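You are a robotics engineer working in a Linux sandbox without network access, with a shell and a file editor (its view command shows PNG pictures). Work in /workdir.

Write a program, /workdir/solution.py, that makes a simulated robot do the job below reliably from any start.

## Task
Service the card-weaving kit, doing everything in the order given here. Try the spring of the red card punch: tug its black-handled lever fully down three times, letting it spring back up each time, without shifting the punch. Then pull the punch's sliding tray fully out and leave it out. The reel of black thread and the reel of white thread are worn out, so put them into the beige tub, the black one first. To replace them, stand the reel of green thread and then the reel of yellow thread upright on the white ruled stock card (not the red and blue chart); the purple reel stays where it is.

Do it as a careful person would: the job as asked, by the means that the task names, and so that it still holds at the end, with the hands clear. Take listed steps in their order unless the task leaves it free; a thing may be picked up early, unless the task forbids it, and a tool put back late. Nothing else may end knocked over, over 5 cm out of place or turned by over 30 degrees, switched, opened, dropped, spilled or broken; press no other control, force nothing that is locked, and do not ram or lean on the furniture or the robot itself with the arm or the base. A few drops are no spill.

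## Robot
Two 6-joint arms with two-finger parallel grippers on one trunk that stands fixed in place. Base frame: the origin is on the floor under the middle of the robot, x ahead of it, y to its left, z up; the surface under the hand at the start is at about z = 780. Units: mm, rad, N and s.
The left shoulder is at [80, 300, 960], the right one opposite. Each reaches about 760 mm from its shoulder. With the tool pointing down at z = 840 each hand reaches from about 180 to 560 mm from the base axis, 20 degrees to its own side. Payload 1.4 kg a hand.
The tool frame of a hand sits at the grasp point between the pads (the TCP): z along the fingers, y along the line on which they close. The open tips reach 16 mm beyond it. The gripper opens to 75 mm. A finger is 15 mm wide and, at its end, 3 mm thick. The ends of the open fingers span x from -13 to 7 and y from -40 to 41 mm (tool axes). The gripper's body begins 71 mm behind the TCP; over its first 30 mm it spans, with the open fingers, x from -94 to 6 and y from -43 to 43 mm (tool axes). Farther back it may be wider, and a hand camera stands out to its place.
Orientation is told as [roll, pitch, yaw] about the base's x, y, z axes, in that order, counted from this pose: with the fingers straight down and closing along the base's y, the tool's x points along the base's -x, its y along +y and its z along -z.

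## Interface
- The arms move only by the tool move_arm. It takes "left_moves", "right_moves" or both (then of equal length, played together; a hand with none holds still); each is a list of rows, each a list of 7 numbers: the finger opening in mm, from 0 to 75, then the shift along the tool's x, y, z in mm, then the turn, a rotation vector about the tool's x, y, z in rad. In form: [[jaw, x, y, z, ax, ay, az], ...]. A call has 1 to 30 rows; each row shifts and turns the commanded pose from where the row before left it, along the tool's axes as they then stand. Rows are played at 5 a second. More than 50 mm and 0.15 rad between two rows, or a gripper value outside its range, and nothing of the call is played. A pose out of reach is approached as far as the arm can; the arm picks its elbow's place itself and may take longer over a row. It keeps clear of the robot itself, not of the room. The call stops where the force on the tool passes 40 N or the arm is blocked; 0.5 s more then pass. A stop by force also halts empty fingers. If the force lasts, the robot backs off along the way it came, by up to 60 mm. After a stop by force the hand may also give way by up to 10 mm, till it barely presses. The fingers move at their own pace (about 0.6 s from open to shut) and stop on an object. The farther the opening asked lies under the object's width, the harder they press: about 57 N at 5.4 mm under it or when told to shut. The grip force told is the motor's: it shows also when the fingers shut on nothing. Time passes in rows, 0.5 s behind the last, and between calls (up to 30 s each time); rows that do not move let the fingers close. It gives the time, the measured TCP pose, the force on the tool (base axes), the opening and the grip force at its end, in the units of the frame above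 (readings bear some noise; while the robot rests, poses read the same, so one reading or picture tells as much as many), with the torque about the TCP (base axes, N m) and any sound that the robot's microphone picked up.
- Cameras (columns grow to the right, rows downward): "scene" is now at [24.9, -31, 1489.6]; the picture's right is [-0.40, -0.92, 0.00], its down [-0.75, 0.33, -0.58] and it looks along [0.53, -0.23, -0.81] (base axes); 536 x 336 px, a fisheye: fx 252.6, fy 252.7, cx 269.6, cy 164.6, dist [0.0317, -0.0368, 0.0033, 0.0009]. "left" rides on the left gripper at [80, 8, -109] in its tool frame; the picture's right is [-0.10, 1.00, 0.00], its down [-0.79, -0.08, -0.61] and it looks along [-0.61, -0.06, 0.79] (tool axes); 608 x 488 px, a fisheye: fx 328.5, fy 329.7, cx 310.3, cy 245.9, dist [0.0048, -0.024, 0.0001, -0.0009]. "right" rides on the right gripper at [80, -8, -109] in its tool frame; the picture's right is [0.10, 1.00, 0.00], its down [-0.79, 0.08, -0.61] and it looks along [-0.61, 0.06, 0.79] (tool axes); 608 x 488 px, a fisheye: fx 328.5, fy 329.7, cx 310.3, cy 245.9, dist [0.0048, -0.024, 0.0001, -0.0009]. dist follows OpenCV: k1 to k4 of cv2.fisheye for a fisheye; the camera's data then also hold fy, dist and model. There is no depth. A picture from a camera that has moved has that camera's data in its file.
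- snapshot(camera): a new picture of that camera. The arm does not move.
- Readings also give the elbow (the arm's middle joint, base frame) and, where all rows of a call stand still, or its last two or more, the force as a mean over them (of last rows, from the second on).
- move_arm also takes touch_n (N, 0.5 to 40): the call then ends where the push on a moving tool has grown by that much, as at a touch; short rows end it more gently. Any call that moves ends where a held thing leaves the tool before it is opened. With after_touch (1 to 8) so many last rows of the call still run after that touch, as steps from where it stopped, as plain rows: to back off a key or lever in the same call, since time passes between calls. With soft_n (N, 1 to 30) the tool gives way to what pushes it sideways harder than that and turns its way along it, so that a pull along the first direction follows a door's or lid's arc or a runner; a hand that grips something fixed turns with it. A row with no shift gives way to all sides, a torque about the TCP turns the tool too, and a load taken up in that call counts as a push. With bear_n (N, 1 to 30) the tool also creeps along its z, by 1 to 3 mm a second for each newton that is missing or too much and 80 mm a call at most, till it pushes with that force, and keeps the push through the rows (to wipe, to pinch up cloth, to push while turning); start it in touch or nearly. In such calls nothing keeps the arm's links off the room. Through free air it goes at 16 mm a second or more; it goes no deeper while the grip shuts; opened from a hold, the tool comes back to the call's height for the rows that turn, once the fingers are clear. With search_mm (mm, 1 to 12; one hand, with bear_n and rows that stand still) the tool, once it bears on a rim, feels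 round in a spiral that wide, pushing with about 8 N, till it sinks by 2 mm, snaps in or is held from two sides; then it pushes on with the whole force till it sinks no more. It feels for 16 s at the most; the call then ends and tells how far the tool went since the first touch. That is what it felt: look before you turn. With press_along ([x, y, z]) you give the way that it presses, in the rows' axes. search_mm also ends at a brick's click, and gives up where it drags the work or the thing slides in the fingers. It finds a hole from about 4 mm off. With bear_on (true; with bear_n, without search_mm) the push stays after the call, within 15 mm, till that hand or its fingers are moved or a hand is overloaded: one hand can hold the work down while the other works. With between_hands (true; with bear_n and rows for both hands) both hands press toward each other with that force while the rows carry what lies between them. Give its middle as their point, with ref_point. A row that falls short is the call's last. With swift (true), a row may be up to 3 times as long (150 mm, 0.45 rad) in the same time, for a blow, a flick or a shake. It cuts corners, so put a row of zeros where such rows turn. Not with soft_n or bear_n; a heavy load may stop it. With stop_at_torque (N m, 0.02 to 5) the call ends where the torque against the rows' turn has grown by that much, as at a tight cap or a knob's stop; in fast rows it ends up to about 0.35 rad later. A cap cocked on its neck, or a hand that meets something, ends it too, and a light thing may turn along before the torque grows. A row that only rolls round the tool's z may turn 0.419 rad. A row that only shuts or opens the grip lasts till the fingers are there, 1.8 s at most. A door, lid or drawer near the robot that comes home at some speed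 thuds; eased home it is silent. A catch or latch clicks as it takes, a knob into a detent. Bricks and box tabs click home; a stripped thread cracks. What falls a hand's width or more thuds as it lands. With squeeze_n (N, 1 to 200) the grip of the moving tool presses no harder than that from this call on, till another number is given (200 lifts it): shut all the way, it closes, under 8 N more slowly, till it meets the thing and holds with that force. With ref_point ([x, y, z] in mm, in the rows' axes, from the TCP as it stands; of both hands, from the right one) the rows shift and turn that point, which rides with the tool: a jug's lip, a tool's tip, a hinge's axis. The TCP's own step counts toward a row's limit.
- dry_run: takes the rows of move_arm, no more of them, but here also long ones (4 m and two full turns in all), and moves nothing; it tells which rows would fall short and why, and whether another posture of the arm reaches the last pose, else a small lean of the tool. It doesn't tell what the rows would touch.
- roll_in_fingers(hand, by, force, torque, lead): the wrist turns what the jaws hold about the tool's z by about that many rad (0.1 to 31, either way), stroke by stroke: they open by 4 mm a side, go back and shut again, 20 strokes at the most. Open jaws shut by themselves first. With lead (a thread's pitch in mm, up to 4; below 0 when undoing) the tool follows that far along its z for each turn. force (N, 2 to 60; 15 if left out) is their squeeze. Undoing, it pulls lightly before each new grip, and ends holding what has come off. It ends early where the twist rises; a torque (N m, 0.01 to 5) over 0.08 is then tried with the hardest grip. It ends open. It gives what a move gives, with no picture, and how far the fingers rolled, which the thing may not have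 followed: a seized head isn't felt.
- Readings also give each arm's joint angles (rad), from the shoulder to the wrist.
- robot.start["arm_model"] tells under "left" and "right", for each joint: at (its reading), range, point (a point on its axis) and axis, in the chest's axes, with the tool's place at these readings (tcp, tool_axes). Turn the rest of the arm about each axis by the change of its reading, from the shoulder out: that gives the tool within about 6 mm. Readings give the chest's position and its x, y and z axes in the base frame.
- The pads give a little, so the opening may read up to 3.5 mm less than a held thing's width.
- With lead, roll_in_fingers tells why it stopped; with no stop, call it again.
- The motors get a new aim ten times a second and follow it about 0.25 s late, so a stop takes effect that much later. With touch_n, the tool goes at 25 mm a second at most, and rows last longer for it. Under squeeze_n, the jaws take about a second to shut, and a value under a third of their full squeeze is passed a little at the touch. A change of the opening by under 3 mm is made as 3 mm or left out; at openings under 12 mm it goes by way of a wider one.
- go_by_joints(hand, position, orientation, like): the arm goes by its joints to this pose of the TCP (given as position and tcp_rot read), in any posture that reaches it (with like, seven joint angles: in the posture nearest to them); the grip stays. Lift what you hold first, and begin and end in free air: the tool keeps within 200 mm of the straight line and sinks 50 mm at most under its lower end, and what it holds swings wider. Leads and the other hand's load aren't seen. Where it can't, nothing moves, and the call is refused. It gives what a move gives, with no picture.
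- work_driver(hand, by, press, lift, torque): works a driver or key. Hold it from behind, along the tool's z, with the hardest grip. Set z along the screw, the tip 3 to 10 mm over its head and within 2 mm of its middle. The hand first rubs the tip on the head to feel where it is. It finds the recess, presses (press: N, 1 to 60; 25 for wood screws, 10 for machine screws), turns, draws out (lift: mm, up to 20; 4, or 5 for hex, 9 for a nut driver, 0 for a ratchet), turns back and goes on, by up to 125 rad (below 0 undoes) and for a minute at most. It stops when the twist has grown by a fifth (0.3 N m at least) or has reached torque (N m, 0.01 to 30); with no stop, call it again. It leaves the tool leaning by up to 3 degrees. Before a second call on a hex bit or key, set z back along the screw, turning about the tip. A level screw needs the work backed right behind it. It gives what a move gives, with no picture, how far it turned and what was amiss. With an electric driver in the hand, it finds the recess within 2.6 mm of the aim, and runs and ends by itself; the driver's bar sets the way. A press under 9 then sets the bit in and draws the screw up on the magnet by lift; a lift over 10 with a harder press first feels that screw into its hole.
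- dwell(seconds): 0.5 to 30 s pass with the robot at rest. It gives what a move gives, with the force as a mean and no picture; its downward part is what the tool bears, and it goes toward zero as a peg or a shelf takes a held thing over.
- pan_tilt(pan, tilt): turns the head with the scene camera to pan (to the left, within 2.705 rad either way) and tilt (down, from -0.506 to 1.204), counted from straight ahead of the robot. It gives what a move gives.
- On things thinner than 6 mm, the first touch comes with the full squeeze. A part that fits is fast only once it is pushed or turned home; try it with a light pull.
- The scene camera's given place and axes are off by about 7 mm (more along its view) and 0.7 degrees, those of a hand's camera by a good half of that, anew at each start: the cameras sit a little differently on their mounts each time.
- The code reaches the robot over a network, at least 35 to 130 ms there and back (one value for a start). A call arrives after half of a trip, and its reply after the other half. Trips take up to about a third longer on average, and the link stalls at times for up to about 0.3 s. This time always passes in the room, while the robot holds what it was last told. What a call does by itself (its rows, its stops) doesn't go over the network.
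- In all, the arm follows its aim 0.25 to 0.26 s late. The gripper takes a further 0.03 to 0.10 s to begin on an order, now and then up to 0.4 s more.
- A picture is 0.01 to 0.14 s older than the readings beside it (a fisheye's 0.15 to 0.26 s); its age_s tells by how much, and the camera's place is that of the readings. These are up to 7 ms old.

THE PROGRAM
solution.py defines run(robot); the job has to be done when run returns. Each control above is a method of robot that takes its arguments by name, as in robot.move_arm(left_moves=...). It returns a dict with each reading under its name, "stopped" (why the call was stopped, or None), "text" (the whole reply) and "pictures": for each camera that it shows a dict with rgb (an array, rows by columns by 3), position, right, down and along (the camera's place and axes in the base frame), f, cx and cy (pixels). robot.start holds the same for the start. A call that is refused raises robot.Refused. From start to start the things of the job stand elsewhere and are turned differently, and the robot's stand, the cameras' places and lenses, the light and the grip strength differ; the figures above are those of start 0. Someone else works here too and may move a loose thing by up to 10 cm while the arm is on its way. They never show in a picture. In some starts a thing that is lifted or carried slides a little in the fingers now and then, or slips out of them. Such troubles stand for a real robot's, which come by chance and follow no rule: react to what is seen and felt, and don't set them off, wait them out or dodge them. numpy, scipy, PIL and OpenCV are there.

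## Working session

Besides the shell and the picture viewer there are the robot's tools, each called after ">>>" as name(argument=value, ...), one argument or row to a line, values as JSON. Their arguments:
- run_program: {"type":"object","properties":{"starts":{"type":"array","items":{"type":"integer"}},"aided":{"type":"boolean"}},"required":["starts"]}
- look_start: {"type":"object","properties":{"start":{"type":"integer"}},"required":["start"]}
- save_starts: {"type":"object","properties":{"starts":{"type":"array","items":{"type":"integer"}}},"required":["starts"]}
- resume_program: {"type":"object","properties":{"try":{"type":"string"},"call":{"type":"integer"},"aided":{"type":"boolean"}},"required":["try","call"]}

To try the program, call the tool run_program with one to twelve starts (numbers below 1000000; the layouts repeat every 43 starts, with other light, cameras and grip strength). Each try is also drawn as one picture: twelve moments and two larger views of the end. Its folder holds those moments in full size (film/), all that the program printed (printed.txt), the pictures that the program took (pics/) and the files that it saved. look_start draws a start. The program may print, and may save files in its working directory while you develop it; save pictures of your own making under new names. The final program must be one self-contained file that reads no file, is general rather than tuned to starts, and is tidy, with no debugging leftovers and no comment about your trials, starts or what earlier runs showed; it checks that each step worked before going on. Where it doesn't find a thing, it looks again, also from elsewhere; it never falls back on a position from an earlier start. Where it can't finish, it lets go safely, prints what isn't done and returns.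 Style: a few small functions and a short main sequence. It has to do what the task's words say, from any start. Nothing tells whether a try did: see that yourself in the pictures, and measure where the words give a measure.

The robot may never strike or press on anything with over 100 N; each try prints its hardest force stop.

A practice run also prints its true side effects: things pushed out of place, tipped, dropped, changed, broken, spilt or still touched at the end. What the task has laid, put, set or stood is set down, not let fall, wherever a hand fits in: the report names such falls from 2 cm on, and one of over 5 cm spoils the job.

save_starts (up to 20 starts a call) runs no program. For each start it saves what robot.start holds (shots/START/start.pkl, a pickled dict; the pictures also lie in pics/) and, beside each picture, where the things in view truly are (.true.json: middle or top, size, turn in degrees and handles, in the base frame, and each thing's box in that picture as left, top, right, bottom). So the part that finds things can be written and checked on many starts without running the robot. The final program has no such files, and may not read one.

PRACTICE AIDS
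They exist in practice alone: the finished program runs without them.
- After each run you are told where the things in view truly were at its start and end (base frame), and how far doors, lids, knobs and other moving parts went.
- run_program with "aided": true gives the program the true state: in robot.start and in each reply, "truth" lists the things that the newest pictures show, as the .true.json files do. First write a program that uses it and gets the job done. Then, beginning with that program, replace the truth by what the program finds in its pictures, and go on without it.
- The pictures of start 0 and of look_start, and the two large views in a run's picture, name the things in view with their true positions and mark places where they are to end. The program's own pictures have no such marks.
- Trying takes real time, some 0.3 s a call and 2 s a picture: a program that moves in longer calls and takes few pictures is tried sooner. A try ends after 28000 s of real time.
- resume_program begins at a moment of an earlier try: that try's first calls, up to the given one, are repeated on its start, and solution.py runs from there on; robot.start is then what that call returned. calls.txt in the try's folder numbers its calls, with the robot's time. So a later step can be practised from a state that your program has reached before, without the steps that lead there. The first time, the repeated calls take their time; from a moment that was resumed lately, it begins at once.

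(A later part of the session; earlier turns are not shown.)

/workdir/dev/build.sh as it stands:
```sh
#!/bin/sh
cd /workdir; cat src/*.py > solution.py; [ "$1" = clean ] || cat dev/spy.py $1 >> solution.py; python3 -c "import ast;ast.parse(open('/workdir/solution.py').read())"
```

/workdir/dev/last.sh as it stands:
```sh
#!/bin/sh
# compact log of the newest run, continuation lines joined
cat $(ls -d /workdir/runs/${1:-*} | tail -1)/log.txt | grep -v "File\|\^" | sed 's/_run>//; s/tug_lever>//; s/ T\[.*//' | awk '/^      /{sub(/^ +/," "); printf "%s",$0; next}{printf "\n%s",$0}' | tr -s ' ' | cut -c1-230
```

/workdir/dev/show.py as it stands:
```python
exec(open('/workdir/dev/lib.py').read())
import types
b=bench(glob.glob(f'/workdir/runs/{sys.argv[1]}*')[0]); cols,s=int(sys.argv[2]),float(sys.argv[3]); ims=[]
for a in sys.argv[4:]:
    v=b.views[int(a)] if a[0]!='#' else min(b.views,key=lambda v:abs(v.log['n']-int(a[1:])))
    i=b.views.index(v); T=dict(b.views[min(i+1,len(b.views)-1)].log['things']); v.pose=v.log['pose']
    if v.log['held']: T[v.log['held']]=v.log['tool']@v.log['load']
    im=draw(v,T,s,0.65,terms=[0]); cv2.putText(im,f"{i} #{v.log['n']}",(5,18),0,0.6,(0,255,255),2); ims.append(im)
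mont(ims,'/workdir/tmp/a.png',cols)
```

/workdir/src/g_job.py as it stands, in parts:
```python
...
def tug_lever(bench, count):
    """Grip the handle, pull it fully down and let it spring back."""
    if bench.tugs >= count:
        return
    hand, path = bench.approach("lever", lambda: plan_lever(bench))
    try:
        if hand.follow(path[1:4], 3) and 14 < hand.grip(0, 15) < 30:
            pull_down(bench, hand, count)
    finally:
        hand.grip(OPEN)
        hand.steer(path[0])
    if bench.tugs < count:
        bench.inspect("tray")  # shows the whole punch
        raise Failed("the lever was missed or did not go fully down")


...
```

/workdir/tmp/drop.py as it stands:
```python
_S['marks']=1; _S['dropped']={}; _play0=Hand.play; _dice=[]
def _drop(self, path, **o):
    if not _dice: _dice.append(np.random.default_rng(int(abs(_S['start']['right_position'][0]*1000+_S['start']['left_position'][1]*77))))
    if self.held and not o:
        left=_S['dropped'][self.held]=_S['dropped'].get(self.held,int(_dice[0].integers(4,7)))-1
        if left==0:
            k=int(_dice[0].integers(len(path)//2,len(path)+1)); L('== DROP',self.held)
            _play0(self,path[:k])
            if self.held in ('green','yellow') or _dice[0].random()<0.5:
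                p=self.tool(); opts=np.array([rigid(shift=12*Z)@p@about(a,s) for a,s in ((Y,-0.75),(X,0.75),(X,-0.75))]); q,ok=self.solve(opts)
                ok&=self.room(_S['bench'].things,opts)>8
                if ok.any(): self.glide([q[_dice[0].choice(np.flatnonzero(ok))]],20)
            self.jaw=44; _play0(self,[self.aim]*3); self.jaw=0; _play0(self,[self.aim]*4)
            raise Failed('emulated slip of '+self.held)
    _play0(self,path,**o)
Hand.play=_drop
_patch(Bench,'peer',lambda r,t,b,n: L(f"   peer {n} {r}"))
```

>>> resume_program(
  try="054_start67",
  call=59,
  aided=true,
)

```text
start 67: the program ran to its end; ended at 214 s after 73 calls; force stops 0; side effects: none; picture: runs/055_start67/film.png
truly, at the start (base frame, mm): card punch lever middle [767.0, 60.0, 932.0], turned to -0.0 degrees (shut 0.0, open 36.0); card punch tray middle [759.0, 60.0, 801.0], slid to 0.0 (shut 0.0, open 120.0); thread spool middle [690.0, -154.0, 805.0], turned -90.0 degrees; waste tub middle [700.0, -418.0, 828.0], turned -2.0 degrees; thread spool middle [690.0, -186.0, 805.0], turned -90.0 degrees; thread spool middle [501.0, 82.0, 801.0], turned 134.0 degrees; pasteboard stock card middle [543.0, -139.0, 780.0], turned 140.0 degrees; thread spool middle [516.0, -355.0, 801.0], turned -166.0 degrees; ink pad middle [570.0, 450.0, 788.0], turned -90.0 degrees; thread spool middle [580.0, -470.0, 801.0], turned -90.0 degrees; sponge middle [700.0, 300.0, 796.0]; bead dish middle [690.0, -170.0, 796.0], turned -90.0 degrees; rubber stamp middle [730.0, 470.0, 819.0], turned -90.0 degrees; threading chart middle [833.0, -280.0, 780.0], its own corners [[777.0, -190.0, 780.0], [771.0, -365.0, 780.0], [889.0, -370.0, 780.0], [895.0, -194.0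, 780.0]], 100% lying open
truly, at the end (base frame, mm): card punch lever middle [767.0, 60.0, 932.0], turned to -0.0 degrees (shut 0.0, open 36.0); card punch tray middle [759.0, 60.0, 801.0], slid to 0.0 (shut 0.0, open 120.0); thread spool middle [690.0, -154.0, 805.0], turned -90.0 degrees; waste tub middle [700.0, -418.0, 828.0], turned -2.0 degrees; thread spool middle [690.0, -186.0, 805.0], turned -90.0 degrees; thread spool middle [501.0, 82.0, 801.0], turned 134.0 degrees; pasteboard stock card middle [543.0, -139.0, 780.0], turned 140.0 degrees; thread spool middle [516.0, -355.0, 801.0], turned -166.0 degrees; card punch middle [730.0, 60.0, 827.0], turned -90.0 degrees; card punch ram middle [829.0, 60.0, 839.0], slid to -0.0 (shut 0.0, open 10.0); sponge middle [700.0, 300.0, 796.0]; bead dish middle [690.0, -170.0, 796.0], turned -90.0 degrees; thread spool middle [580.0, -470.0, 801.0], turned -90.0 degrees; lace bobbin bag middle [879.0, -133.0, 789.0], turned -90.0 degrees; pliers middle [942.0, 253.0, 788.0], turned 10.0 degrees; green card blank middle [840.0, 375.0, 780.0], turned -95.0 degrees
truly, parts that move: card punch lever turns from 0 (shut) to 36 (open) degrees: -0 at the start, -0 to 29.4 on the way, -0 at the end; card punch tray slides from 0 (shut) to 120 (open) mm: 0 at the start, 0 to 0 on the way, 0 at the end; bead box lid turns from 0 (shut) to 170 (open) degrees: -0 at the start, -0 to -0 on the way, -0 at the end; card punch ram slides from 0 (shut) to 10 (open) mm: -0 at the start, -0 to 8 on the way, -0 at the end
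calls 132 pictures 3 cpu 3 MB 234
```

```bash
cd /workdir && dev/last.sh | grep "grip\|pull_down" | cut -c1-150
```

```text
#61 87s approach>grip l n5 [ 658.7 60.1 1009.2] y111 t-0 l-64 F[-4.5 3.1 -0.4] w66.0 g0.0
#68 100s grip l n5 [731.6 54.7 965.4] y109 t0 l-62 F[-6.2 1.7 0.4] w25.9 g10.9
#69 102s pull_down>haul l n4 [727.5 52.5 960.6] y109 t0 l-64 F[11.1 -4.7 4.2] w25.9 g10.8 HAUL f2.5 lack4.5 lag15 est2.9 [1.8, 0.0] w25.9
#70 103s pull_down>haul l n5 [726.9 58.8 955.7] y109 t0 l-66 F[ 2.8 -2.2 6.3] w26.4 g13.3 HAUL f3.7 lack2.8 lag35 est4.9 [3.7, 0.0] w26.4
#71 105s pull_down>grip l n5 [718.7 57.8 940.5] y108 t1 l-63 F[-1.9 0.2 4.8] w18.7 g34.7
#72 106s pull_down>haul l n4 [715.4 58. 934.5] y109 t1 l-66 F[ 0.9 -1.2 6.4] w18.7 g34.4 HAUL f5.0 lack1.0 lag34 est13.6 [12.4, 0.0] w18.7
#73 108s pull_down>haul l n4 [712.2 58.4 927.2] y109 t1 l-68 F[ 0.8 -0.9 5.9] w18.7 g34.4 HAUL f6.2 lack0.6 lag36 est16.5 [15.0, 0.0] w18.7
#74 109s pull_down>grip l n5 [712.2 58.4 927.2] y109 t1 l-68 F[-1.9 -0.4 6.3] w18.5 g58.9
#75 110s pull_down>haul l n4 [709. 57.4 919.7] y108 t1 l-71 F[-3.8 1. 8.6] w18.2 g59.1 HAUL f7.5 lack0.7 lag47 est19.5 [17.7, 0.0] w18.2
#76 112s pull_down>haul l n4 [704.7 55. 910.5] y108 t2 l-74 F[-1.4 0.4 7.4] w18.2 g58.9 HAUL f8.7 lack-0.9 lag49 est23.2 [21.1, 0.0] w18.2
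#77 113s pull_down>haul l n4 [702. 54.3 903.1] y107 t2 l-77 F[-3. 2.8 8.4] w18.2 g58.3 HAUL f8.5 lack0.2 lag50 est26.1 [24.0, 0.0] w18.2
#78 115s pull_down>haul l n4 [699.7 53.9 894.5] y107 t3 l-80 F[-3. 3.3 7.7] w18.2 g58.8 HAUL f9.3 lack-0.2 lag54 est29.3 [27.1, 0.0] w18.2
#79 116s pull_down>haul l n4 [698.4 53.6 888.5] y106 t3 l-83 F[-1.7 2.2 10.8] w18.5 g59.2 HAUL f9.7 lack1.2 lag60 est31.5 [29.3, 0.0] w18.5
#80 117s pull_down>haul l n4 [698.3 52.7 887.5] y109 t0 l-85 F[-2.6 3.4 15.7] w20.4 g58.8 HAUL f11.0 lack3.1 lag70 est31.9 [29.4, 0.0] w20.4
#81 122s pull_down l n18 [712.8 58.2 927.7] y110 t-0 l-69 F[-2.3 0.9 2.6] w18.5 g59.5
#82 124s grip l n5 [718.2 54.2 947.5] y114 t-4 l-71 F[ 3.5 -0.5 0.4] w74.9 g0.2
#85 130s approach>grip l n5 [660.2 59.8 991.5] y110 t1 l-62 F[ 1. 0. -1.6] w66.0 g0.0
#93 145s grip l n5 [733. 55.1 964.7] y108 t1 l-63 F[-3. -0.7 0.8] w26.6 g9.5
#94 146s pull_down>haul l n4 [729.2 52.8 961.1] y109 t0 l-64 F[ 5.2 -1.9 4.1] w26.9 g11.0 HAUL f2.5 lack4.4 lag16 est2.8 [1.5, 0.0] w26.9
#95 148s pull_down>haul l n4 [725.8 55.6 955. ] y109 t0 l-67 F[ 8.1 -3.9 4.4] w26.9 g10.6 HAUL f3.8 lack1.4 lag25 est5.6 [4.0, 0.0] w26.9
#96 150s pull_down>grip l n5 [719.2 57.4 940. ] y107 t2 l-64 F[-1.2 -0.9 4.7] w18.7 g33.3
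#97 151s pull_down>haul l n5 [715.5 58.7 930.9] y108 t1 l-66 F[ 0.1 -1.2 4.9] w18.7 g33.1 HAUL f5.0 lack0.1 lag32 est15.1 [13.0, 0.0] w18.7
#98 153s pull_down>haul l n4 [712. 57.1 925.3] y109 t1 l-69 F[-2.3 -0.4 5.9] w18.7 g32.6 HAUL f5.8 lack1.1 lag38 est17.5 [15.6, 0.0] w18.7
#99 154s pull_down>grip l n5 [712. 57.1 925.3] y109 t1 l-69 F[-0.9 -0.5 5.7] w18.5 g59.1
#100 156s pull_down>haul l n4 [709.3 57.1 917.6] y108 t1 l-71 F[-1.2 0.5 8.1] w18.2 g58.7 HAUL f7.0 lack0.9 lag44 est20.5 [18.2, 0.0] w18.2
#101 157s pull_down>haul l n4 [705.2 54.7 909.1] y108 t2 l-74 F[-7.1 3.1 9.2] w18.2 g59.3 HAUL f8.3 lack-0.1 lag49 est24.0 [21.2, 0.0] w18.2
#102 158s pull_down>haul l n4 [702.4 52.9 902.7] y108 t2 l-77 F[-3.8 3.1 8.7] w18.2 g58.4 HAUL f8.8 lack0.4 lag52 est26.5 [24.1, 0.0] w18.2
#103 160s pull_down>haul l n4 [699.8 52.2 893.4] y107 t3 l-80 F[-3.2 3.4 8.5] w18.2 g58.8 HAUL f9.8 lack-0.7 lag56 est30.0 [27.3, 0.0] w18.2
#104 161s pull_down>haul l n4 [698.5 53. 886.4] y107 t3 l-83 F[-1.6 1.3 12.4] w18.5 g59.0 HAUL f9.8 lack1.2 lag60 est32.6 [29.3, 0.0] w18.5
#105 162s pull_down>haul l n3 [699.4 52.8 888.1] y109 t1 l-85 F[-3.8 3.9 16.1] w20.6 g58.8 HAUL f11.0 lack3.6 lag73 est31.9 [29.4, 0.0] w20.6
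#106 166s pull_down l n17 [712.6 57. 925.6] y110 t-0 l-69 F[ 0.4 -1. 1.4] w18.5 g59.0
#107 168s grip l n5 [718.5 53.1 948.5] y115 t-5 l-72 F[ 5. -1.9 1.9] w74.9 g0.3
#110 174s approach>grip l n5 [658.6 58.7 996.4] y112 t-5 l-63 F[ 4.6 -1.8 -0.4] w66.0 g0.1
#118 190s grip l n5 [732.2 55.7 965.2] y111 t-7 l-63 F[-5.9 1.2 0.8] w26.4 g12.8
#119 191s pull_down>haul l n4 [727.6 54.2 960. ] y111 t-6 l-64 F[ 5.7 -1.3 5.7] w26.4 g11.7 HAUL f2.5 lack3.5 lag17 est3.1 [2.2, 0.0] w26.4
#120 192s pull_down>haul l n4 [724.8 58. 952.8] y110 t-5 l-67 F[ 2.9 -1.2 5.1] w26.4 g11.7 HAUL f3.8 lack0.9 lag25 est6.1 [4.7, 0.0] w26.4
#121 194s pull_down>grip l n5 [717.9 57.7 939.3] y109 t-4 l-64 F[-3. 0.8 5. ] w18.7 g35.1
#122 196s pull_down>haul l n5 [713.9 58. 932.4] y109 t-4 l-67 F[ 6.6 -2.9 4.1] w18.7 g34.3 HAUL f5.0 lack0.8 lag27 est14.5 [13.1, 0.0] w18.7
#123 197s pull_down>haul l n4 [710.8 59. 924.4] y108 t-4 l-69 F[ 1.8 -2. 4.6] w18.7 g34.2 HAUL f6.2 lack0.2 lag41 est17.7 [16.0, 0.0] w18.7
#124 198s pull_down>grip l n5 [710.9 59. 923.5] y109 t-4 l-69 F[-1.1 -0.4 5.9] w18.5 g58.8
#125 200s pull_down>haul l n4 [708. 59. 915.7] y108 t-4 l-72 F[-8.7 2.8 9.7] w18.2 g58.5 HAUL f7.1 lack0.4 lag50 est21.0 [19.0, 0.0] w18.2
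#126 201s pull_down>haul l n4 [703.9 55.6 909. ] y108 t-4 l-75 F[-3.9 2.1 7.3] w18.2 g59.1 HAUL f8.1 lack0.5 lag49 est23.8 [21.8, 0.0] w18.2
#127 202s pull_down>haul l n4 [700.5 54.3 900.2] y107 t-3 l-78 F[-1.2 2.7 9. ] w18.2 g59.5 HAUL f9.2 lack-0.4 lag52 est27.2 [24.9, 0.0] w18.2
#128 204s pull_down>haul l n4 [698.1 54. 890. ] y106 t-2 l-81 F[1.1 1.2 8.7] w18.2 g59.1 HAUL f9.4 lack-1.5 lag55 est31.0 [28.5, 0.0] w18.2
#129 205s pull_down>haul l n4 [698. 54.6 887.4] y109 t-5 l-84 F[-4. 1.5 14.3] w19.0 g58.9 HAUL f9.1 lack3.0 lag61 est31.9 [29.4, 0.0] w19.0
#130 209s pull_down l n16 [711.1 58.1 926.1] y110 t-6 l-69 F[ 4. -2. 1.8] w18.5 g58.4
#131 211s grip l n5 [718.3 55.7 948.6] y115 t-11 l-73 F[ 5.8 -1.7 2.2] w74.9 g0.1
```

```bash
cd /workdir && sed -i 's/14 < hand.grip(0, 15) < 30/14 < hand.grip(0, 15) < 34/' src/g_job.py && dev/build.sh tmp/drop.py
```

```text
(no output)
```

>>> run_program(
  starts=[70,71,72,73],
  aided=true,
)

```text
start 70: the program ran to its end; ended at 853 s after 471 calls; force stops 0; side effects: none; picture: runs/056_start70/film.png
truly, at the start (base frame, mm): card punch lever middle [667.0, 160.0, 932.0], turned to -0.0 degrees (shut 0.0, open 36.0); card punch tray middle [659.0, 160.0, 801.0], slid to 0.0 (shut 0.0, open 120.0); thread spool middle [590.0, -54.0, 805.0], turned -90.0 degrees; waste tub middle [599.0, -232.0, 828.0], turned 158.0 degrees; thread spool middle [590.0, -86.0, 805.0], turned -90.0 degrees; thread spool middle [584.0, 56.0, 801.0], turned -116.0 degrees; pasteboard stock card middle [467.0, -36.0, 780.0], turned 89.0 degrees; thread spool middle [411.0, -204.0, 801.0], turned 101.0 degrees; thread spool middle [480.0, -370.0, 801.0], turned -90.0 degrees; sponge middle [600.0, 400.0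, 796.0]; ink pad middle [470.0, 550.0, 788.0], turned -90.0 degrees; bead dish middle [590.0, -70.0, 796.0], turned -90.0 degrees; card punch middle [630.0, 160.0, 827.0], turned -90.0 degrees; card punch ram middle [729.0, 160.0, 839.0], slid to -0.0 (shut 0.0, open 10.0); rubber stamp middle [630.0, 570.0, 819.0], turned -90.0 degrees; threading chart middle [733.0, -180.0, 780.0], its own corners [[677.0, -90.0, 780.0], [671.0, -265.0, 780.0], [789.0, -270.0, 780.0], [795.0, -94.0, 780.0]], 100% lying open
truly, at the end (base frame, mm): card punch lever middle [667.0, 160.0, 932.0], turned to -0.0 degrees (shut 0.0, open 36.0); card punch tray middle [539.0, 160.0, 801.0], slid to 120.0 (shut 0.0, open 120.0); thread spool middle [610.0, -250.0, 798.0], turned -62.0 degrees; waste tub middle [590.0, -231.0, 828.0], turned 160.0 degrees; thread spool middle [468.0, -8.0, 802.0], turned -143.0 degrees; pasteboard stock card middle [467.0, -36.0, 780.0], turned 89.0 degrees; thread spool middle [467.0, -62.0, 802.0], turned -25.0 degrees; thread spool middle [480.0, -370.0, 801.0], turned -90.0 degrees; ink pad middle [470.0, 550.0, 788.0], turned -90.0 degrees; sponge middle [600.0, 400.0, 796.0]; blue card blank middle [560.0, 160.0, 800.0], turned -90.0 degrees; rubber stamp middle [630.0, 570.0, 819.0], turned -90.0 degrees
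truly, parts that move: card punch lever turns from 0 (shut) to 36 (open) degrees: -0 at the start, -0 to 29.4 on the way, -0 at the end; card punch tray slides from 0 (shut) to 120 (open) mm: 0 at the start, 0 to 120 on the way, 120 at the end; card punch ram slides from 0 (shut) to 10 (open) mm: -0 at the start, -0 to 8 on the way, -0 at the end; bead box lid turns from 0 (shut) to 170 (open) degrees: -0 at the start, -0 to -0 on the way, -0 at the end
emulated slip of black
emulated slip of white
emulated slip of green
emulated slip of yellow
calls 471 pictures 69 cpu 91 MB 495

start 71: the program ran to its end; ended at 515 s after 283 calls; force stops 0; side effects: none; picture: runs/056_start71/film.png
truly, at the start (base frame, mm): card punch lever middle [667.0, 260.0, 932.0], turned to -0.0 degrees (shut 0.0, open 36.0); card punch tray middle [659.0, 260.0, 801.0], slid to 0.0 (shut 0.0, open 120.0); thread spool middle [590.0, 46.0, 805.0], turned -90.0 degrees; waste tub middle [604.0, -243.0, 828.0], turned -139.0 degrees; thread spool middle [590.0, 14.0, 805.0], turned -90.0 degrees; thread spool middle [384.0, 297.0, 801.0], turned -126.0 degrees; pasteboard stock card middle [452.0, 19.0, 780.0], turned -77.0 degrees; thread spool middle [510.0, -115.0, 801.0], turned -132.0 degrees; thread spool middle [480.0, -270.0, 801.0], turned -90.0 degrees; card punch middle [630.0, 260.0, 827.0], turned -90.0 degrees; sponge middle [600.0, 500.0, 796.0]; card punch ram middle [729.0, 260.0, 839.0], slid to -0.0 (shut 0.0, open 10.0); bead dish middle [590.0, 30.0, 796.0], turned -90.0 degrees; ink pad middle [470.0, 650.0, 788.0], turned -90.0 degrees; bead box lid middle [771.0, -277.0, 805.0], turned to -0.0 degrees (shut 0.0, open 170.0); red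 bead box middle [771.0, -280.0, 792.0], turned -91.0 degrees
truly, at the end (base frame, mm): card punch lever middle [667.0, 260.0, 932.0], turned to -0.0 degrees (shut 0.0, open 36.0); card punch tray middle [539.0, 260.0, 801.0], slid to 120.0 (shut 0.0, open 120.0); thread spool middle [590.0, 46.0, 805.0], turned -90.0 degrees; waste tub middle [604.0, -243.0, 828.0], turned -139.0 degrees; thread spool middle [590.0, 14.0, 805.0], turned -90.0 degrees; thread spool middle [384.0, 297.0, 801.0], turned -126.0 degrees; pasteboard stock card middle [452.0, 19.0, 780.0], turned -77.0 degrees; thread spool middle [510.0, -115.0, 801.0], turned -132.0 degrees; thread spool middle [480.0, -270.0, 801.0], turned -90.0 degrees; blue card blank middle [560.0, 260.0, 800.0], turned -90.0 degrees; ink pad middle [470.0, 650.0, 788.0], turned -90.0 degrees; sponge middle [600.0, 500.0, 796.0]; card punch middle [630.0, 260.0, 827.0], turned -90.0 degrees
truly, parts that move: card punch lever turns from 0 (shut) to 36 (open) degrees: -0 at the start, -0 to 29.4 on the way, -0 at the end; card punch tray slides from 0 (shut) to 120 (open) mm: 0 at the start, 0 to 120 on the way, 120 at the end; card punch ram slides from 0 (shut) to 10 (open) mm: -0 at the start, -0 to 8 on the way, -0 at the end; bead box lid turns from 0 (shut) to 170 (open) degrees: -0 at the start, -0 to -0 on the way, -0 at the end
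no way to grip the black reel
no way to grip the black reel
no way to grip the black reel
no way to grip the black reel
no way to grip the black reel
Stopped: no way to grip the black reel. Not done: the black reel into the tub, the white reel into the tub, the green reel onto the card, the yellow reel onto the card, seeing that the green reel still stands there.
calls 283 pictures 43 cpu 66 MB 431

start 72: the program ran to its end; ended at 990 s after 550 calls; force stops 0; side effects: none; picture: runs/056_start72/film.png
truly, at the start (base frame, mm): card punch lever middle [667.0, 110.0, 932.0], turned to -0.0 degrees (shut 0.0, open 36.0); card punch tray middle [659.0, 110.0, 801.0], slid to 0.0 (shut 0.0, open 120.0); thread spool middle [590.0, -104.0, 805.0], turned -90.0 degrees; waste tub middle [596.0, -386.0, 828.0], turned 47.0 degrees; thread spool middle [590.0, -136.0, 805.0], turned -90.0 degrees; thread spool middle [443.0, -40.0, 801.0], turned 167.0 degrees; pasteboard stock card middle [434.0, -157.0, 780.0], turned 175.0 degrees; thread spool middle [405.0, -299.0, 801.0], turned 123.0 degrees; thread spool middle [480.0, -420.0, 801.0], turned -90.0 degrees; sponge middle [600.0, 350.0, 796.0]; ink pad middle [470.0, 500.0, 788.0], turned -90.0 degrees; bead dish middle [590.0, -120.0, 796.0], turned -90.0 degrees; rubber stamp middle [630.0, 520.0, 819.0], turned -90.0 degrees; card punch middle [630.0, 110.0, 827.0], turned -90.0 degrees; threading chart middle [733.0, -230.0, 780.0], its own corners [[677.0, -140.0, 780.0], [671.0, -315.0, 780.0], [789.0, -320.0, 780.0], [795.0, -144.0, 780.0]], 100% lying open; green card blank middle [740.0, 425.0, 780.0], turned -95.0 degrees
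truly, at the end (base frame, mm): card punch lever middle [667.0, 110.0, 932.0], turned to -0.0 degrees (shut 0.0, open 36.0); card punch tray middle [539.0, 110.0, 801.0], slid to 120.0 (shut 0.0, open 120.0); waste tub middle [598.0, -392.0, 828.0], turned 45.0 degrees; thread spool middle [422.0, -164.0, 802.0], turned 155.0 degrees; pasteboard stock card middle [453.0, -168.0, 780.0], turned 173.0 degrees; thread spool middle [484.0, -168.0, 802.0], turned 50.0 degrees; thread spool middle [480.0, -420.0, 801.0], turned -90.0 degrees; ink pad middle [470.0, 500.0, 788.0], turned -90.0 degrees; sponge middle [600.0, 350.0, 796.0]; rubber stamp middle [630.0, 520.0, 819.0], turned -90.0 degrees; blue card blank middle [560.0, 110.0, 800.0], turned -90.0 degrees
truly, parts that move: card punch lever turns from 0 (shut) to 36 (open) degrees: -0 at the start, -0 to 29.4 on the way, -0 at the end; card punch tray slides from 0 (shut) to 120 (open) mm: 0 at the start, 0 to 120 on the way, 120 at the end; card punch ram slides from 0 (shut) to 10 (open) mm: -0 at the start, -0 to 8 on the way, -0 at the end; bead box lid turns from 0 (shut) to 170 (open) degrees: -0 at the start, -0 to -0 on the way, -0 at the end
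the tray's tab was missed
emulated slip of black
emulated slip of white
emulated slip of green
the green reel was missed
the green reel was missed
the green reel was missed
emulated slip of yellow
calls 550 pictures 78 cpu 106 MB 523

start 73: the program ran to its end; ended at 1459 s after 771 calls; force stops 0; side effects: reel yellow tipped; reel yellow on the floor; reel yellow was dropped, not set down; picture: runs/056_start73/film.png
truly, at the start (base frame, mm): card punch lever middle [717.0, 110.0, 932.0], turned to -0.0 degrees (shut 0.0, open 36.0); card punch tray middle [709.0, 110.0, 801.0], slid to 0.0 (shut 0.0, open 120.0); thread spool middle [640.0, -104.0, 805.0], turned -90.0 degrees; waste tub middle [630.0, -306.0, 828.0], turned 17.0 degrees; thread spool middle [640.0, -136.0, 805.0], turned -90.0 degrees; thread spool middle [443.0, 62.0, 801.0], turned 175.0 degrees; pasteboard stock card middle [512.0, -109.0, 780.0], turned -72.0 degrees; thread spool middle [509.0, -337.0, 801.0], turned -42.0 degrees; ink pad middle [520.0, 500.0, 788.0], turned -90.0 degrees; sponge middle [650.0, 350.0, 796.0]; bead dish middle [640.0, -120.0, 796.0], turned -90.0 degrees; rubber stamp middle [680.0, 520.0, 819.0], turned -90.0 degrees; card punch middle [680.0, 110.0, 827.0], turned -90.0 degrees; threading chart middle [783.0, -230.0, 780.0], its own corners [[727.0, -140.0, 780.0], [721.0, -315.0, 780.0], [839.0, -320.0, 780.0], [845.0, -144.0, 780.0]], 100% lying open; green card blank middle [790.0, 425.0, 780.0], turned -95.0 degrees; card punch ram middle [779.0, 110.0, 839.0], slid to -0.0 (shut 0.0, open 10.0)
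truly, at the end (base frame, mm): card punch lever middle [717.0, 110.0, 932.0], turned to -0.0 degrees (shut 0.0, open 36.0); card punch tray middle [589.0, 110.0, 801.0], slid to 120.0 (shut 0.0, open 120.0); waste tub middle [632.0, -306.0, 828.0], turned 17.0 degrees; thread spool middle [530.0, -156.0, 802.0], turned 127.0 degrees; pasteboard stock card middle [512.0, -109.0, 780.0], turned -72.0 degrees; thread spool middle [250.0, -76.0, 14.0], turned -102.0 degrees; thread spool middle [530.0, -420.0, 801.0], turned -90.0 degrees; ink pad middle [520.0, 500.0, 788.0], turned -90.0 degrees; sponge middle [650.0, 350.0, 796.0]
truly, parts that move: card punch lever turns from 0 (shut) to 36 (open) degrees: -0 at the start, -0 to 29.4 on the way, -0 at the end; card punch tray slides from 0 (shut) to 120 (open) mm: 0 at the start, 0 to 120 on the way, 120 at the end; card punch ram slides from 0 (shut) to 10 (open) mm: -0 at the start, -0 to 8 on the way, -0 at the end; bead box lid turns from 0 (shut) to 170 (open) degrees: -0 at the start, -0 to -0 on the way, -0 at the end
emulated slip of black
emulated slip of white
emulated slip of green
emulated slip of yellow
the yellow reel is nowhere to be seen
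the yellow reel is nowhere to be seen
the yellow reel is nowhere to be seen
the yellow reel is nowhere to be seen
Stopped: the yellow reel is nowhere to be seen. Not done: the yellow reel onto the card, seeing that the green reel still stands there.
calls 771 pictures 169 cpu 384 MB 1034
```

```bash
cd /workdir && dev/last.sh '056_start71' | grep -n "fit black\|fit fallen\|fit white\|fit dish\|plan_\|fit known black\|fit known white" | cut -c1-170 | head -50
```

```text
60: fit dish v16 n31941 [591.2 29. 780. ] yaw0 up1.00 s0.79 0.9s
62: fit black v16 n72804 [589.7 45.6 805.5] yaw0 up1.00 s0.78 1.9s
63: fit white v16 n72689 [589.5 13.2 805.5] yaw0 up1.00 s0.82 0.8s
68: plan_lever [] left [ 568.2 264.3 1021.1] y-87 t0 l50 .. [632.2 263.3 966.7] y-87 t0 l50 .. [597. 263.9 893.8] y-87 t0 l79 0.4s
98: plan_lever [] left [ 568.2 264.3 1021.1] y-87 t0 l50 .. [632.2 263.3 966.7] y-87 t0 l50 .. [597. 263.9 893.8] y-87 t0 l79 0.4s
130: plan_lever [] left [ 567.3 264.3 1020. ] y-87 t0 l50 .. [631.2 263.3 965.6] y-87 t0 l50 .. [596.1 263.9 892.7] y-87 t0 l79 0.4s
161: plan_lever [] left [ 568.9 264.3 1021.9] y-87 t0 l50 .. [632.8 263.3 967.5] y-87 t0 l50 .. [597.7 263.8 894.6] y-87 t0 l79 0.4s
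174: fit black v1 n1 [589.6 46.9 805.5] yaw0 up1.00 s0.71 moved [-0.1 1.3 0. ] 0.2s
175: fit white v1 n1 [589.2 15. 805.5] yaw0 up1.00 s0.69 moved [-0.3 1.8 0. ] 0.0s
176: plan_tray [] left [574.2 259.5 863.7] y4 t46 l0 .. [603.2 260.7 821.7] y3 t46 l0 .. [479.6 260.6 867.3] y4 t40 l0 1.2s
183: fit black v1 n1 [590.4 48.5 805.5] yaw0 up1.00 s0.33 moved [0.7 2.8 0. ] 0.2s
184: fit black v1 n4110 [549.2 99.7 801.5] yaw0 up1.00 s0.38 moved [-40.5 54.1 -4. ] 0.0s
185: fit fallen black v1 n53430 [591.1 50.6 805.5] yaw-13 up-1.00 s0.71 moved [1.3 5. 0. ] 0.2s
186: fit fallen black v1 n1 [590.9 50.6 806.6] yaw-13 up-0.99 s0.76 moved [1.1 5. 1.1] 0.0s
188: plan_tray [] left [574.2 260.5 863.7] y3 t46 l0 .. [603.2 261.7 821.7] y3 t46 l0 .. [479.6 261.6 867.3] y4 t40 l0 1.3s
195: fit fallen black v1 n1 [589.9 50.2 805.5] yaw-13 up-1.00 s0.70 moved [-1.2 -0.4 0. ] 0.1s
229: fit white v1 n1 [589.5 14.9 805.5] yaw0 up1.00 s0.64 moved [-0. 1.7 0. ] 0.2s
237: fit fallen black v1 n1 [591.4 45.3 805.5] yaw-16 up-1.00 s0.78 moved [ 1.5 -4.9 0. ] 0.1s
238: fit white v1 n1 [590.4 13.8 805.5] yaw0 up1.00 s0.75 moved [0.9 0.6 0. ] 0.1s
240: plan_pick ['black', 'tub'] right [585.7 36.5 874. ] y57 t55 l-8 .. [590.9 36.8 822. ] y58 t55 l-8 .. [590.9 36.8 822. ] y58 t55 l-8 4.5s
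250: fit fallen black v1 n1 [589.1 47. 805.5] yaw-23 up-1.00 s0.55 moved [-2.3 1.7 0. ] 0.1s
251: fit black v1 n4110 [589.3 46.3 805.5] yaw0 up1.00 s0.55 moved [-2.1 1. 0. ] 0.1s
252: fit fallen black v1 n53430 [581.6 -27.7 801.5] yaw-7 up-1.00 s0.65 moved [ -9.8 -73. -4. ] 0.2s
253: fit fallen black v1 n1 [581.2 -35.9 806.6] yaw2 up-0.98 s0.73 moved [-10.2 -81.2 1.1] 0.0s
261: fit fallen black v1 n1 [591.4 45.3 805.5] yaw-16 up-1.00 s0.25 moved [0. 0. 0.] 0.1s
262: fit black v1 n4110 [652.2 10.7 801.5] yaw0 up1.00 s0.42 moved [ 60.8 -34.6 -4. ] 0.1s
263: fit fallen black v1 n53430 [537.4 46.3 801.5] yaw3 up-1.00 s0.50 moved [-54. 1. -4.] 0.2s
264: fit fallen black v1 n1 [540.2 39.6 797.1] yaw-8 up-0.98 s0.53 moved [-51.2 -5.7 -8.4] 0.0s
271: fit fallen black v1 n1 [590.6 47.5 805.5] yaw-17 up-1.00 s0.62 moved [-0.9 2.2 0. ] 0.1s
272: fit black v1 n4110 [589.7 46.7 805.5] yaw0 up1.00 s0.65 moved [-1.7 1.4 0. ] 0.1s
273: fit fallen black v1 n53430 [590.8 47.7 805.5] yaw-17 up-1.00 s0.62 moved [-0.6 2.4 0. ] 0.2s
274: fit fallen black v1 n1 [588.8 45. 810. ] yaw-18 up-0.99 s0.66 moved [-2.6 -0.3 4.5] 0.0s
275: fit white v1 n1 [589.8 14. 805.5] yaw0 up1.00 s0.75 moved [-1.3 5.7 0. ] 0.0s
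286: fit white v1 n1 [589.6 13.5 805.5] yaw0 up1.00 s0.65 moved [-0.2 -0.5 0. ] 0.2s
294: fit fallen black v1 n1 [590.6 47.5 805.5] yaw-17 up-1.00 s0.25 moved [0. 0. 0.] 0.1s
295: fit black v1 n4113 [642.1 -7.4 801.5] yaw0 up1.00 s0.44 moved [ 51.6 -54.9 -4. ] 0.1s
296: fit fallen black v1 n53469 [544. 17. 801.5] yaw12 up-1.00 s0.53 moved [-46.6 -30.5 -4. ] 0.2s
297: fit fallen black v1 n1 [540.2 14.6 799.4] yaw26 up-0.91 s0.59 moved [-50.4 -32.9 -6.1] 0.0s
305: fit fallen black v1 n1 [590.6 47.5 805.5] yaw-17 up-1.00 s0.25 moved [0. 0. 0.] 0.1s
306: fit black v1 n4113 [640.4 -7.8 801.5] yaw0 up1.00 s0.44 moved [ 49.8 -55.3 -4. ] 0.1s
307: fit fallen black v1 n53469 [543.2 19.8 801.5] yaw12 up-1.00 s0.50 moved [-47.4 -27.7 -4. ] 0.2s
308: fit fallen black v1 n1 [541.8 14.2 799.4] yaw27 up-0.90 s0.58 moved [-48.7 -33.3 -6.1] 0.0s
310: fit black v2 n4113 [590.4 45.8 805.5] yaw0 up1.00 s0.79 moved [-0.1 -1.6 0. ] 0.1s
322: fit white v1 n1 [589.6 15.6 805.5] yaw0 up1.00 s0.66 moved [-0.2 1.6 0. ] 0.2s
331: fit known black v1 n1 [590.4 45.8 805.5] yaw0 up1.00 s0.25 moved [0. 0. 0.] 0.1s
332: fit black v1 n4110 [654.3 11.8 801.5] yaw0 up1.00 s0.40 moved [ 63.9 -34. -4. ] 0.1s
333: fit fallen black v1 n53430 [537.8 45.1 801.5] yaw1 up-1.00 s0.48 moved [-52.6 -0.8 -4. ] 0.2s
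334: fit fallen black v1 n1 [543. 43.8 797.3] yaw17 up-0.99 s0.54 moved [-47.5 -2. -8.2] 0.0s
341: fit known black v1 n1 [589.4 45.5 805.5] yaw0 up1.00 s0.71 moved [-1. -0.3 0. ] 0.1s
352: fit white v1 n1 [589.2 12.4 805.5] yaw0 up1.00 s0.64 moved [ 0.5 -1.3 0. ] 0.2s
```

```bash
cd /workdir && dev/last.sh '056_start72' | awk '/plan_tray/{p=1} p' | head -40 | cut -c1-170
```

```text
 plan_tray [] left [574.1 112.9 863.7] y20 t46 l0 .. [603.4 113.6 821.7] y19 t46 l0 .. [479.1 113.2 866.8] y24 t45 l0 2.0s
#151 260s pull_tray>approach>travel>_drop l n7 [575.5 112.9 870.7] y19 t47 l-0 F[0.3 0.1 2.9] w66.6 g0.0
#152 262s pull_tray>approach>grip>_drop l n5 [575.8 115.4 868.1] y19 t46 l-0 F[-2.2 2.3 1.5] w52.2 g0.0
#153 263s pull_tray>approach>steer>_drop l n5 [575. 113.4 866.2] y19 t46 l-0 F[-2.3 1. 1.7] w52.2 g0.2
#155 picture 24 left pull_tray>approach>refresh>look>view
 view 21 ties 6 0.5s
 fit known punch v1 n1 [634.1 113.4 780. ] yaw-0 up1.00 s0.87 moved [0. 0. 0.] 0.0s
 fit black v1 n1 [ 591.4 -102.9 805.5] yaw0 up1.00 s0.30 moved [-1.1 -0.8 0. ] 0.2s
 fit black v1 n4099 [580.1 -38.1 801.5] yaw0 up1.00 s0.38 moved [-12.3 64. -4. ] 0.0s
 fit fallen black v1 n53287 [ 621. -146.7 798. ] yaw54 up0.00 s0.57 moved [ 28.6 -44.6 -7.5] 0.2s
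 fit fallen black v1 n1 [ 620. -138.7 798.2] yaw28 up0.38 s0.62 moved [ 27.6 -36.6 -7.3] 0.0s
 update tray True
#156 267s pull_tray>follow>steer>_drop l n6 [580. 111.2 845.6] y20 t45 l0 F[ 0. -0.3 0.2] w52.2 g0.1
#157 269s pull_tray>follow>steer>_drop l n6 [592.1 108.9 836.1] y20 t46 l-0 F[-6.4 2.2 1.9] w52.2 g0.0
#158 270s pull_tray>follow>steer>_drop l n5 [591.2 107. 836.3] y19 t46 l-0 F[-4.5 -0.3 2.2] w51.8 g0.0
#159 272s pull_tray>follow>steer>_drop l n5 [591.5 107.6 836.2] y19 t46 l-0 F[-5.1 -1.2 3.8] w51.8 g0.1
#160 274s pull_tray>follow>steer>_drop l n5 [591.5 107.5 836.2] y19 t46 l-0 F[-7.1 -0.5 4.3] w51.8 g0.0
#161 275s pull_tray>follow>steer>_drop l n5 [591.6 107.6 836.5] y19 t46 l-0 F[-2.3 -3.7 5.3] w51.8 g0.0
#162 277s pull_tray>follow>steer>_drop l n5 [591.9 108.1 836.5] y19 t46 l-0 F[-4. -3.5 5.6] w51.8 g0.0
#163 278s pull_tray>follow>steer>_drop l n6 [592.3 108.9 834.6] y19 t45 l0 F[-19.1 -0.4 12.1] w51.8 g0.2
#165 282s recover>grip>_drop l n5 [591.6 102.1 835.2] y19 t45 l-1 F[-17.5 -1.9 11.5] w67.3 g0.0
#166 284s recover>withdraw>steer>_drop l n6 [592. 104.4 836.2] y19 t47 l-2 F[-2.5 -5.3 5.9] w67.3 g0.0
#167 286s recover>withdraw>steer>_drop l n8 [572.1 133.3 838. ] y20 t46 l2 F[ 4.2 -1. -1.3] w67.7 g0.1
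#168 289s recover>withdraw>steer>_drop l n8 [545.9 105.6 866. ] y21 t45 l-1 F[ 4.5 -1.9 -1.3] w67.7 g0.0
#169 290s recover>withdraw>steer>_drop l n6 [528.8 104.6 874.3] y21 t44 l-1 F[ 5.1 -2.2 -0.4] w67.7 g0.0
#170 292s recover>withdraw>steer>_drop l n6 [512.8 104.4 885.9] y22 t44 l-1 F[ 4.1 -1.3 -1.6] w67.7 g0.0
#171 294s pull_tray>tray_is_out>inspect>view_point>travel>_drop l n7 [531.9 137.6 970.4] y-1 t26 l0 F[-9.7 2.5 -4.1] w67.7 g0.1
#173 picture 25 left pull_tray>tray_is_out>inspect>refresh>look>view
 view 22 ties 6 0.6s
 fit known punch v1 n1 [635. 113.1 780. ] yaw-1 up1.00 s0.86 moved [0.9 1.6 0. ] 0.0s
 fit black v1 n1 [ 590.9 -101. 805.5] yaw0 up1.00 s0.64 moved [-1.6 1.1 0. ] 0.2s
 fit green v1 n1 [443.3 -36.7 801.5] yaw0 up1.00 s0.76 moved [-0.7 0.3 0. ] 0.0s
 plan_tray [] left [575. 112.8 863.7] y19 t46 l0 .. [604.3 113.4 821.7] y18 t46 l0 .. [480. 113.5 866.8] y23 t45 l0 2.1s
#174 300s pull_tray>approach>travel>_drop l n7 [576.6 111.3 878.5] y20 t47 l-0 F[-2.4 2.4 1.4] w67.7 g0.1
#175 302s pull_tray>approach>grip>_drop l n5 [577.1 114.8 877.4] y20 t47 l-0 F[ 0.9 -0.5 1.7] w52.2 g0.1
#176 304s pull_tray>approach>steer>_drop l n6 [573.1 112.4 861.7] y20 t46 l0 F[-2.6 1.6 0.3] w52.2 g0.1
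#178 picture 26 left pull_tray>approach>refresh>look>view
 view 23 ties 6 0.5s
 fit known punch v1 n1 [635. 113.1 780. ] yaw-1 up1.00 s0.87 moved [0. 0. 0.] 0.0s
 fit black v1 n1 [ 592.1 -102.3 805.5] yaw0 up1.00 s0.33 moved [-0.3 -0.1 0. ] 0.2s
```

```bash
cd /workdir && dev/last.sh '056_start71' | sed -n '236,372p' | grep -v "fit known punch\|fit tub\|fit dish\|fit green\|fit yellow\|fit card\|fit purple" | cut -c1-150 | sed 's/>_drop//; s/move_reel>//' | head -90
```

```text
 fit fallen black v1 n1 [591.4 45.3 805.5] yaw-16 up-1.00 s0.78 moved [ 1.5 -4.9 0. ] 0.1s
 fit white v1 n1 [590.4 13.8 805.5] yaw0 up1.00 s0.75 moved [0.9 0.6 0. ] 0.1s
 plan_pick ['black', 'tub'] right [585.7 36.5 874. ] y57 t55 l-8 .. [590.9 36.8 822. ] y58 t55 l-8 .. [590.9 36.8 822. ] y58 t55 l-8 4.5s
#190 324s pick>approach>travel>park>travel l n13 [290. 404.4 988. ] y0 t5 l-0 F[3.3 0.3 0. ] w51.8 g0.1
#191 329s pick>approach>travel r n21 [587. 35.1 879.9] y57 t55 l-8 F[-6.2 -2.6 -0.4] w75.0 g0.0
#192 331s pick>approach>grip r n5 [588.2 33.3 869. ] y57 t55 l-8 F[ 5.5 1.9 -0.3] w46.0 g0.0
#193 333s pick>approach>steer r n5 [585.8 35.8 869.3] y57 t55 l-7 F[ 3.6 1.2 -0.7] w46.0 g0.1
#195 picture 29 right pick>approach>refresh>look>view
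 view 26 ties 3 0.4s
 fit fallen black v1 n1 [589.1 47. 805.5] yaw-23 up-1.00 s0.55 moved [-2.3 1.7 0. ] 0.1s
 fit black v1 n4110 [589.3 46.3 805.5] yaw0 up1.00 s0.55 moved [-2.1 1. 0. ] 0.1s
 fit fallen black v1 n53430 [581.6 -27.7 801.5] yaw-7 up-1.00 s0.65 moved [ -9.8 -73. -4. ] 0.2s
 fit fallen black v1 n1 [581.2 -35.9 806.6] yaw2 up-0.98 s0.73 moved [-10.2 -81.2 1.1] 0.0s
#196 340s pick>approach>inspect>view_point>travel>park>travel r n21 [ 290.5 -404.4 988.6] y-0 t5 l0 F[ 3. -0.5 0.5] w46.0 g0.0
#197 343s pick>approach>inspect>view_point>travel l n12 [456.2 91.4 979.6] y8 t35 l0 F[-7.1 5. -3.6] w51.8 g0.1
#199 picture 30 left pick>approach>inspect>refresh>look>view
 view 27 ties 6 0.6s
 fit fallen black v1 n1 [591.4 45.3 805.5] yaw-16 up-1.00 s0.25 moved [0. 0. 0.] 0.1s
 fit black v1 n4110 [652.2 10.7 801.5] yaw0 up1.00 s0.42 moved [ 60.8 -34.6 -4. ] 0.1s
 fit fallen black v1 n53430 [537.4 46.3 801.5] yaw3 up-1.00 s0.50 moved [-54. 1. -4.] 0.2s
 fit fallen black v1 n1 [540.2 39.6 797.1] yaw-8 up-0.98 s0.53 moved [-51.2 -5.7 -8.4] 0.0s
#200 348s pick>approach>inspect>view_point>travel>park>travel l n12 [289. 404.4 989.7] y1 t5 l-0 F[2.5 0.4 1.1] w51.8 g0.1
#201 352s pick>approach>inspect>view_point>travel r n14 [501.7 -58.7 982.5] y21 t35 l0 F[ 0.7 -0.4 1.1] w46.0 g0.1
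#203 picture 31 right pick>approach>inspect>refresh>look>view
 view 28 ties 6 0.5s
 fit fallen black v1 n1 [590.6 47.5 805.5] yaw-17 up-1.00 s0.62 moved [-0.9 2.2 0. ] 0.1s
 fit black v1 n4110 [589.7 46.7 805.5] yaw0 up1.00 s0.65 moved [-1.7 1.4 0. ] 0.1s
 fit fallen black v1 n53430 [590.8 47.7 805.5] yaw-17 up-1.00 s0.62 moved [-0.6 2.4 0. ] 0.2s
 fit fallen black v1 n1 [588.8 45. 810. ] yaw-18 up-0.99 s0.66 moved [-2.6 -0.3 4.5] 0.0s
 fit white v1 n1 [589.8 14. 805.5] yaw0 up1.00 s0.75 moved [-1.3 5.7 0. ] 0.0s
#205 362s recover>grip r n5 [503.9 -58.2 983.8] y21 t35 l0 F[-3.2 -1.3 0.2] w62.0 g0.1
#206 364s recover>withdraw>steer r n5 [504.2 -60.4 989. ] y21 t35 l0 F[-3. -1.6 -2.9] w62.0 g0.2
#207 365s recover>withdraw>steer r n6 [ 501.9 -58.1 1006.3] y21 t35 l-0 F[-5.7 -2. -2.6] w62.0 g0.2
#208 367s recover>withdraw>steer r n5 [ 501.4 -58.1 1015. ] y21 t35 l-0 F[-1.8 -1.8 -1.2] w62.0 g0.0
#209 369s recover>withdraw>steer r n5 [ 500.3 -58. 1024.3] y21 t35 l0 F[-4.8 -2.3 -2.6] w62.0 g0.2
#210 370s recover>withdraw>steer r n5 [ 498.3 -57.8 1033.2] y21 t35 l0 F[-5. -2.9 -3.9] w62.0 g0.0
#211 372s arrived>inspect>view_point>travel r n8 [ 538.4 -250.1 940.8] y5 t21 l0 F[-6.1 0.6 -0.9] w62.0 g0.0
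#213 picture 32 right arrived>inspect>refresh>look>view
 view 29 ties 6 0.5s
 fit white v1 n1 [589.6 13.5 805.5] yaw0 up1.00 s0.65 moved [-0.2 -0.5 0. ] 0.2s
#214 377s arrived>inspect>view_point>travel>park>travel r n10 [ 291.8 -403.1 987. ] y-0 t5 l0 F[ 5.7 -1.7 2.3] w62.0 g0.0
#215 380s arrived>inspect>view_point>travel l n13 [452.7 69.9 978.6] y20 t35 l-0 F[-6.4 4.5 -3.5] w51.8 g0.0
#217 picture 33 left arrived>inspect>refresh>look>view
 view 30 ties 6 0.7s
 fit fallen black v1 n1 [590.6 47.5 805.5] yaw-17 up-1.00 s0.25 moved [0. 0. 0.] 0.1s
 fit black v1 n4113 [642.1 -7.4 801.5] yaw0 up1.00 s0.44 moved [ 51.6 -54.9 -4. ] 0.1s
 fit fallen black v1 n53469 [544. 17. 801.5] yaw12 up-1.00 s0.53 moved [-46.6 -30.5 -4. ] 0.2s
 fit fallen black v1 n1 [540.2 14.6 799.4] yaw26 up-0.91 s0.59 moved [-50.4 -32.9 -6.1] 0.0s
#218 384s arrived>inspect>view_point>travel l n3 [453.9 71.8 978.5] y20 t35 l-0 F[-4. 2.8 -1.2] w51.8 g0.0
#220 picture 34 left arrived>inspect>refresh>look>view
 view 31 ties 6 0.7s
 fit fallen black v1 n1 [590.6 47.5 805.5] yaw-17 up-1.00 s0.25 moved [0. 0. 0.] 0.1s
 fit black v1 n4113 [640.4 -7.8 801.5] yaw0 up1.00 s0.44 moved [ 49.8 -55.3 -4. ] 0.1s
 fit fallen black v1 n53469 [543.2 19.8 801.5] yaw12 up-1.00 s0.50 moved [-47.4 -27.7 -4. ] 0.2s
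 fit fallen black v1 n1 [541.8 14.2 799.4] yaw27 up-0.90 s0.58 moved [-48.7 -33.3 -6.1] 0.0s
 fit black v2 n4113 [590.4 45.8 805.5] yaw0 up1.00 s0.79 moved [-0.1 -1.6 0. ] 0.1s
#222 393s recover>grip l n5 [454.9 70.3 979.2] y20 t35 l-0 F[0.2 0. 0.5] w67.8 g0.1
#223 395s recover>withdraw>steer l n5 [454.9 70.7 987.3] y20 t35 l-0 F[-2.1 1.6 -0.5] w67.8 g0.1
#224 396s recover>withdraw>steer l n6 [453.9 71.2 998.4] y20 t35 l-0 F[-1.2 0.9 -1.6] w67.8 g0.0
#225 398s recover>withdraw>steer l n5 [ 451.1 70.1 1008.1] y20 t35 l0 F[-0.6 1.6 -2.8] w67.8 g0.0
#226 400s recover>withdraw>steer l n5 [ 450.5 69.9 1020. ] y21 t35 l-0 F[ 5.4 -3.7 2.6] w67.8 g0.1
#227 401s recover>withdraw>steer l n5 [ 451. 69.7 1033.2] y21 t35 l-1 F[-2. 3.4 -2.7] w67.8 g0.1
#228 404s arrived>inspect>view_point>travel>park>travel l n13 [288.8 403.4 988.4] y1 t5 l0 F[-0.3 -1. 0. ] w67.8 g0.0
#229 407s arrived>inspect>view_point>travel r n10 [ 537.6 -254.1 937.5] y4 t20 l-0 F[-7.4 -0.3 -1.5] w62.0 g0.0
#231 picture 35 right arrived>inspect>refresh>look>view
 view 32 ties 6 0.5s
 fit white v1 n1 [589.6 15.6 805.5] yaw0 up1.00 s0.66 moved [-0.2 1.6 0. ] 0.2s
#232 412s arrived>inspect>view_point>travel>park>travel r n10 [ 293.9 -405.4 991.1] y-0 t5 l0 F[ 3.5 -0.9 1.6] w62.0 g0.1
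#233 414s arrived>inspect>view_point>travel l n12 [457.2 93.7 980.4] y7 t35 l-0 F[-3.5 2.7 -0.9] w67.8 g0.1
#235 picture 36 left arrived>inspect>refresh>look>view
 view 33 ties 6 0.7s
 fit known black v1 n1 [590.4 45.8 805.5] yaw0 up1.00 s0.25 moved [0. 0. 0.] 0.1s
 fit black v1 n4110 [654.3 11.8 801.5] yaw0 up1.00 s0.40 moved [ 63.9 -34. -4. ] 0.1s
 fit fallen black v1 n53430 [537.8 45.1 801.5] yaw1 up-1.00 s0.48 moved [-52.6 -0.8 -4. ] 0.2s
 fit fallen black v1 n1 [543. 43.8 797.3] yaw17 up-0.99 s0.54 moved [-47.5 -2. -8.2] 0.0s
#236 420s arrived>inspect>view_point>travel>park>travel l n12 [290. 402.8 987.8] y1 t5 l-0 F[ 2.9 -0.4 1.3] w67.8 g0.0
#237 423s arrived>inspect>view_point>travel r n14 [500.1 -59.2 981.6] y21 t35 l-0 F[-9.7 -5. -4.8] w62.0 g0.1
#239 picture 37 right arrived>inspect>refresh>look>view
 view 34 ties 6 0.5s
 fit known black v1 n1 [589.4 45.5 805.5] yaw0 up1.00 s0.71 moved [-1. -0.3 0. ] 0.1s
#241 432s recover>grip r n5 [501.4 -60.2 981.7] y21 t35 l-0 F[-4.8 -2.5 -2.4] w75.0 g0.1
#242 433s recover>withdraw>steer r n5 [502.4 -60.8 991.4] y21 t35 l-0 F[-5.7 -2.1 -2.6] w75.0 g0.0
#243 435s recover>withdraw>steer r n5 [499.3 -60. 997.8] y21 t35 l-0 F[-3.4 -1.8 -1.9] w75.0 g0.0
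#244 437s recover>withdraw>steer r n6 [ 498.6 -60.8 1014.8] y21 t35 l-0 F[-4.3 -3. -2.8] w75.0 g0.0
#245 438s recover>withdraw>steer r n5 [ 498.2 -60.3 1023.1] y21 t35 l-0 F[-3.4 -2. -2.1] w75.0 g0.1
#246 440s recover>withdraw>steer r n5 [ 496.1 -59.2 1032.5] y21 t35 l0 F[-5.4 -2.6 -3.3] w75.0 g0.0
#247 442s arrived>inspect>view_point>travel r n8 [ 540.1 -252.4 940.3] y5 t21 l0 F[-7.2 0.1 -1.4] w75.0 g0.1
#249 picture 38 right arrived>inspect>refresh>look>view
 view 35 ties 6 0.6s
 fit white v1 n1 [589.2 12.4 805.5] yaw0 up1.00 s0.64 moved [ 0.5 -1.3 0. ] 0.2s
```

```bash
cd /workdir && python3 dev/show.py 056_start72 2 1.0 21 23
```

```text
(no output)
```

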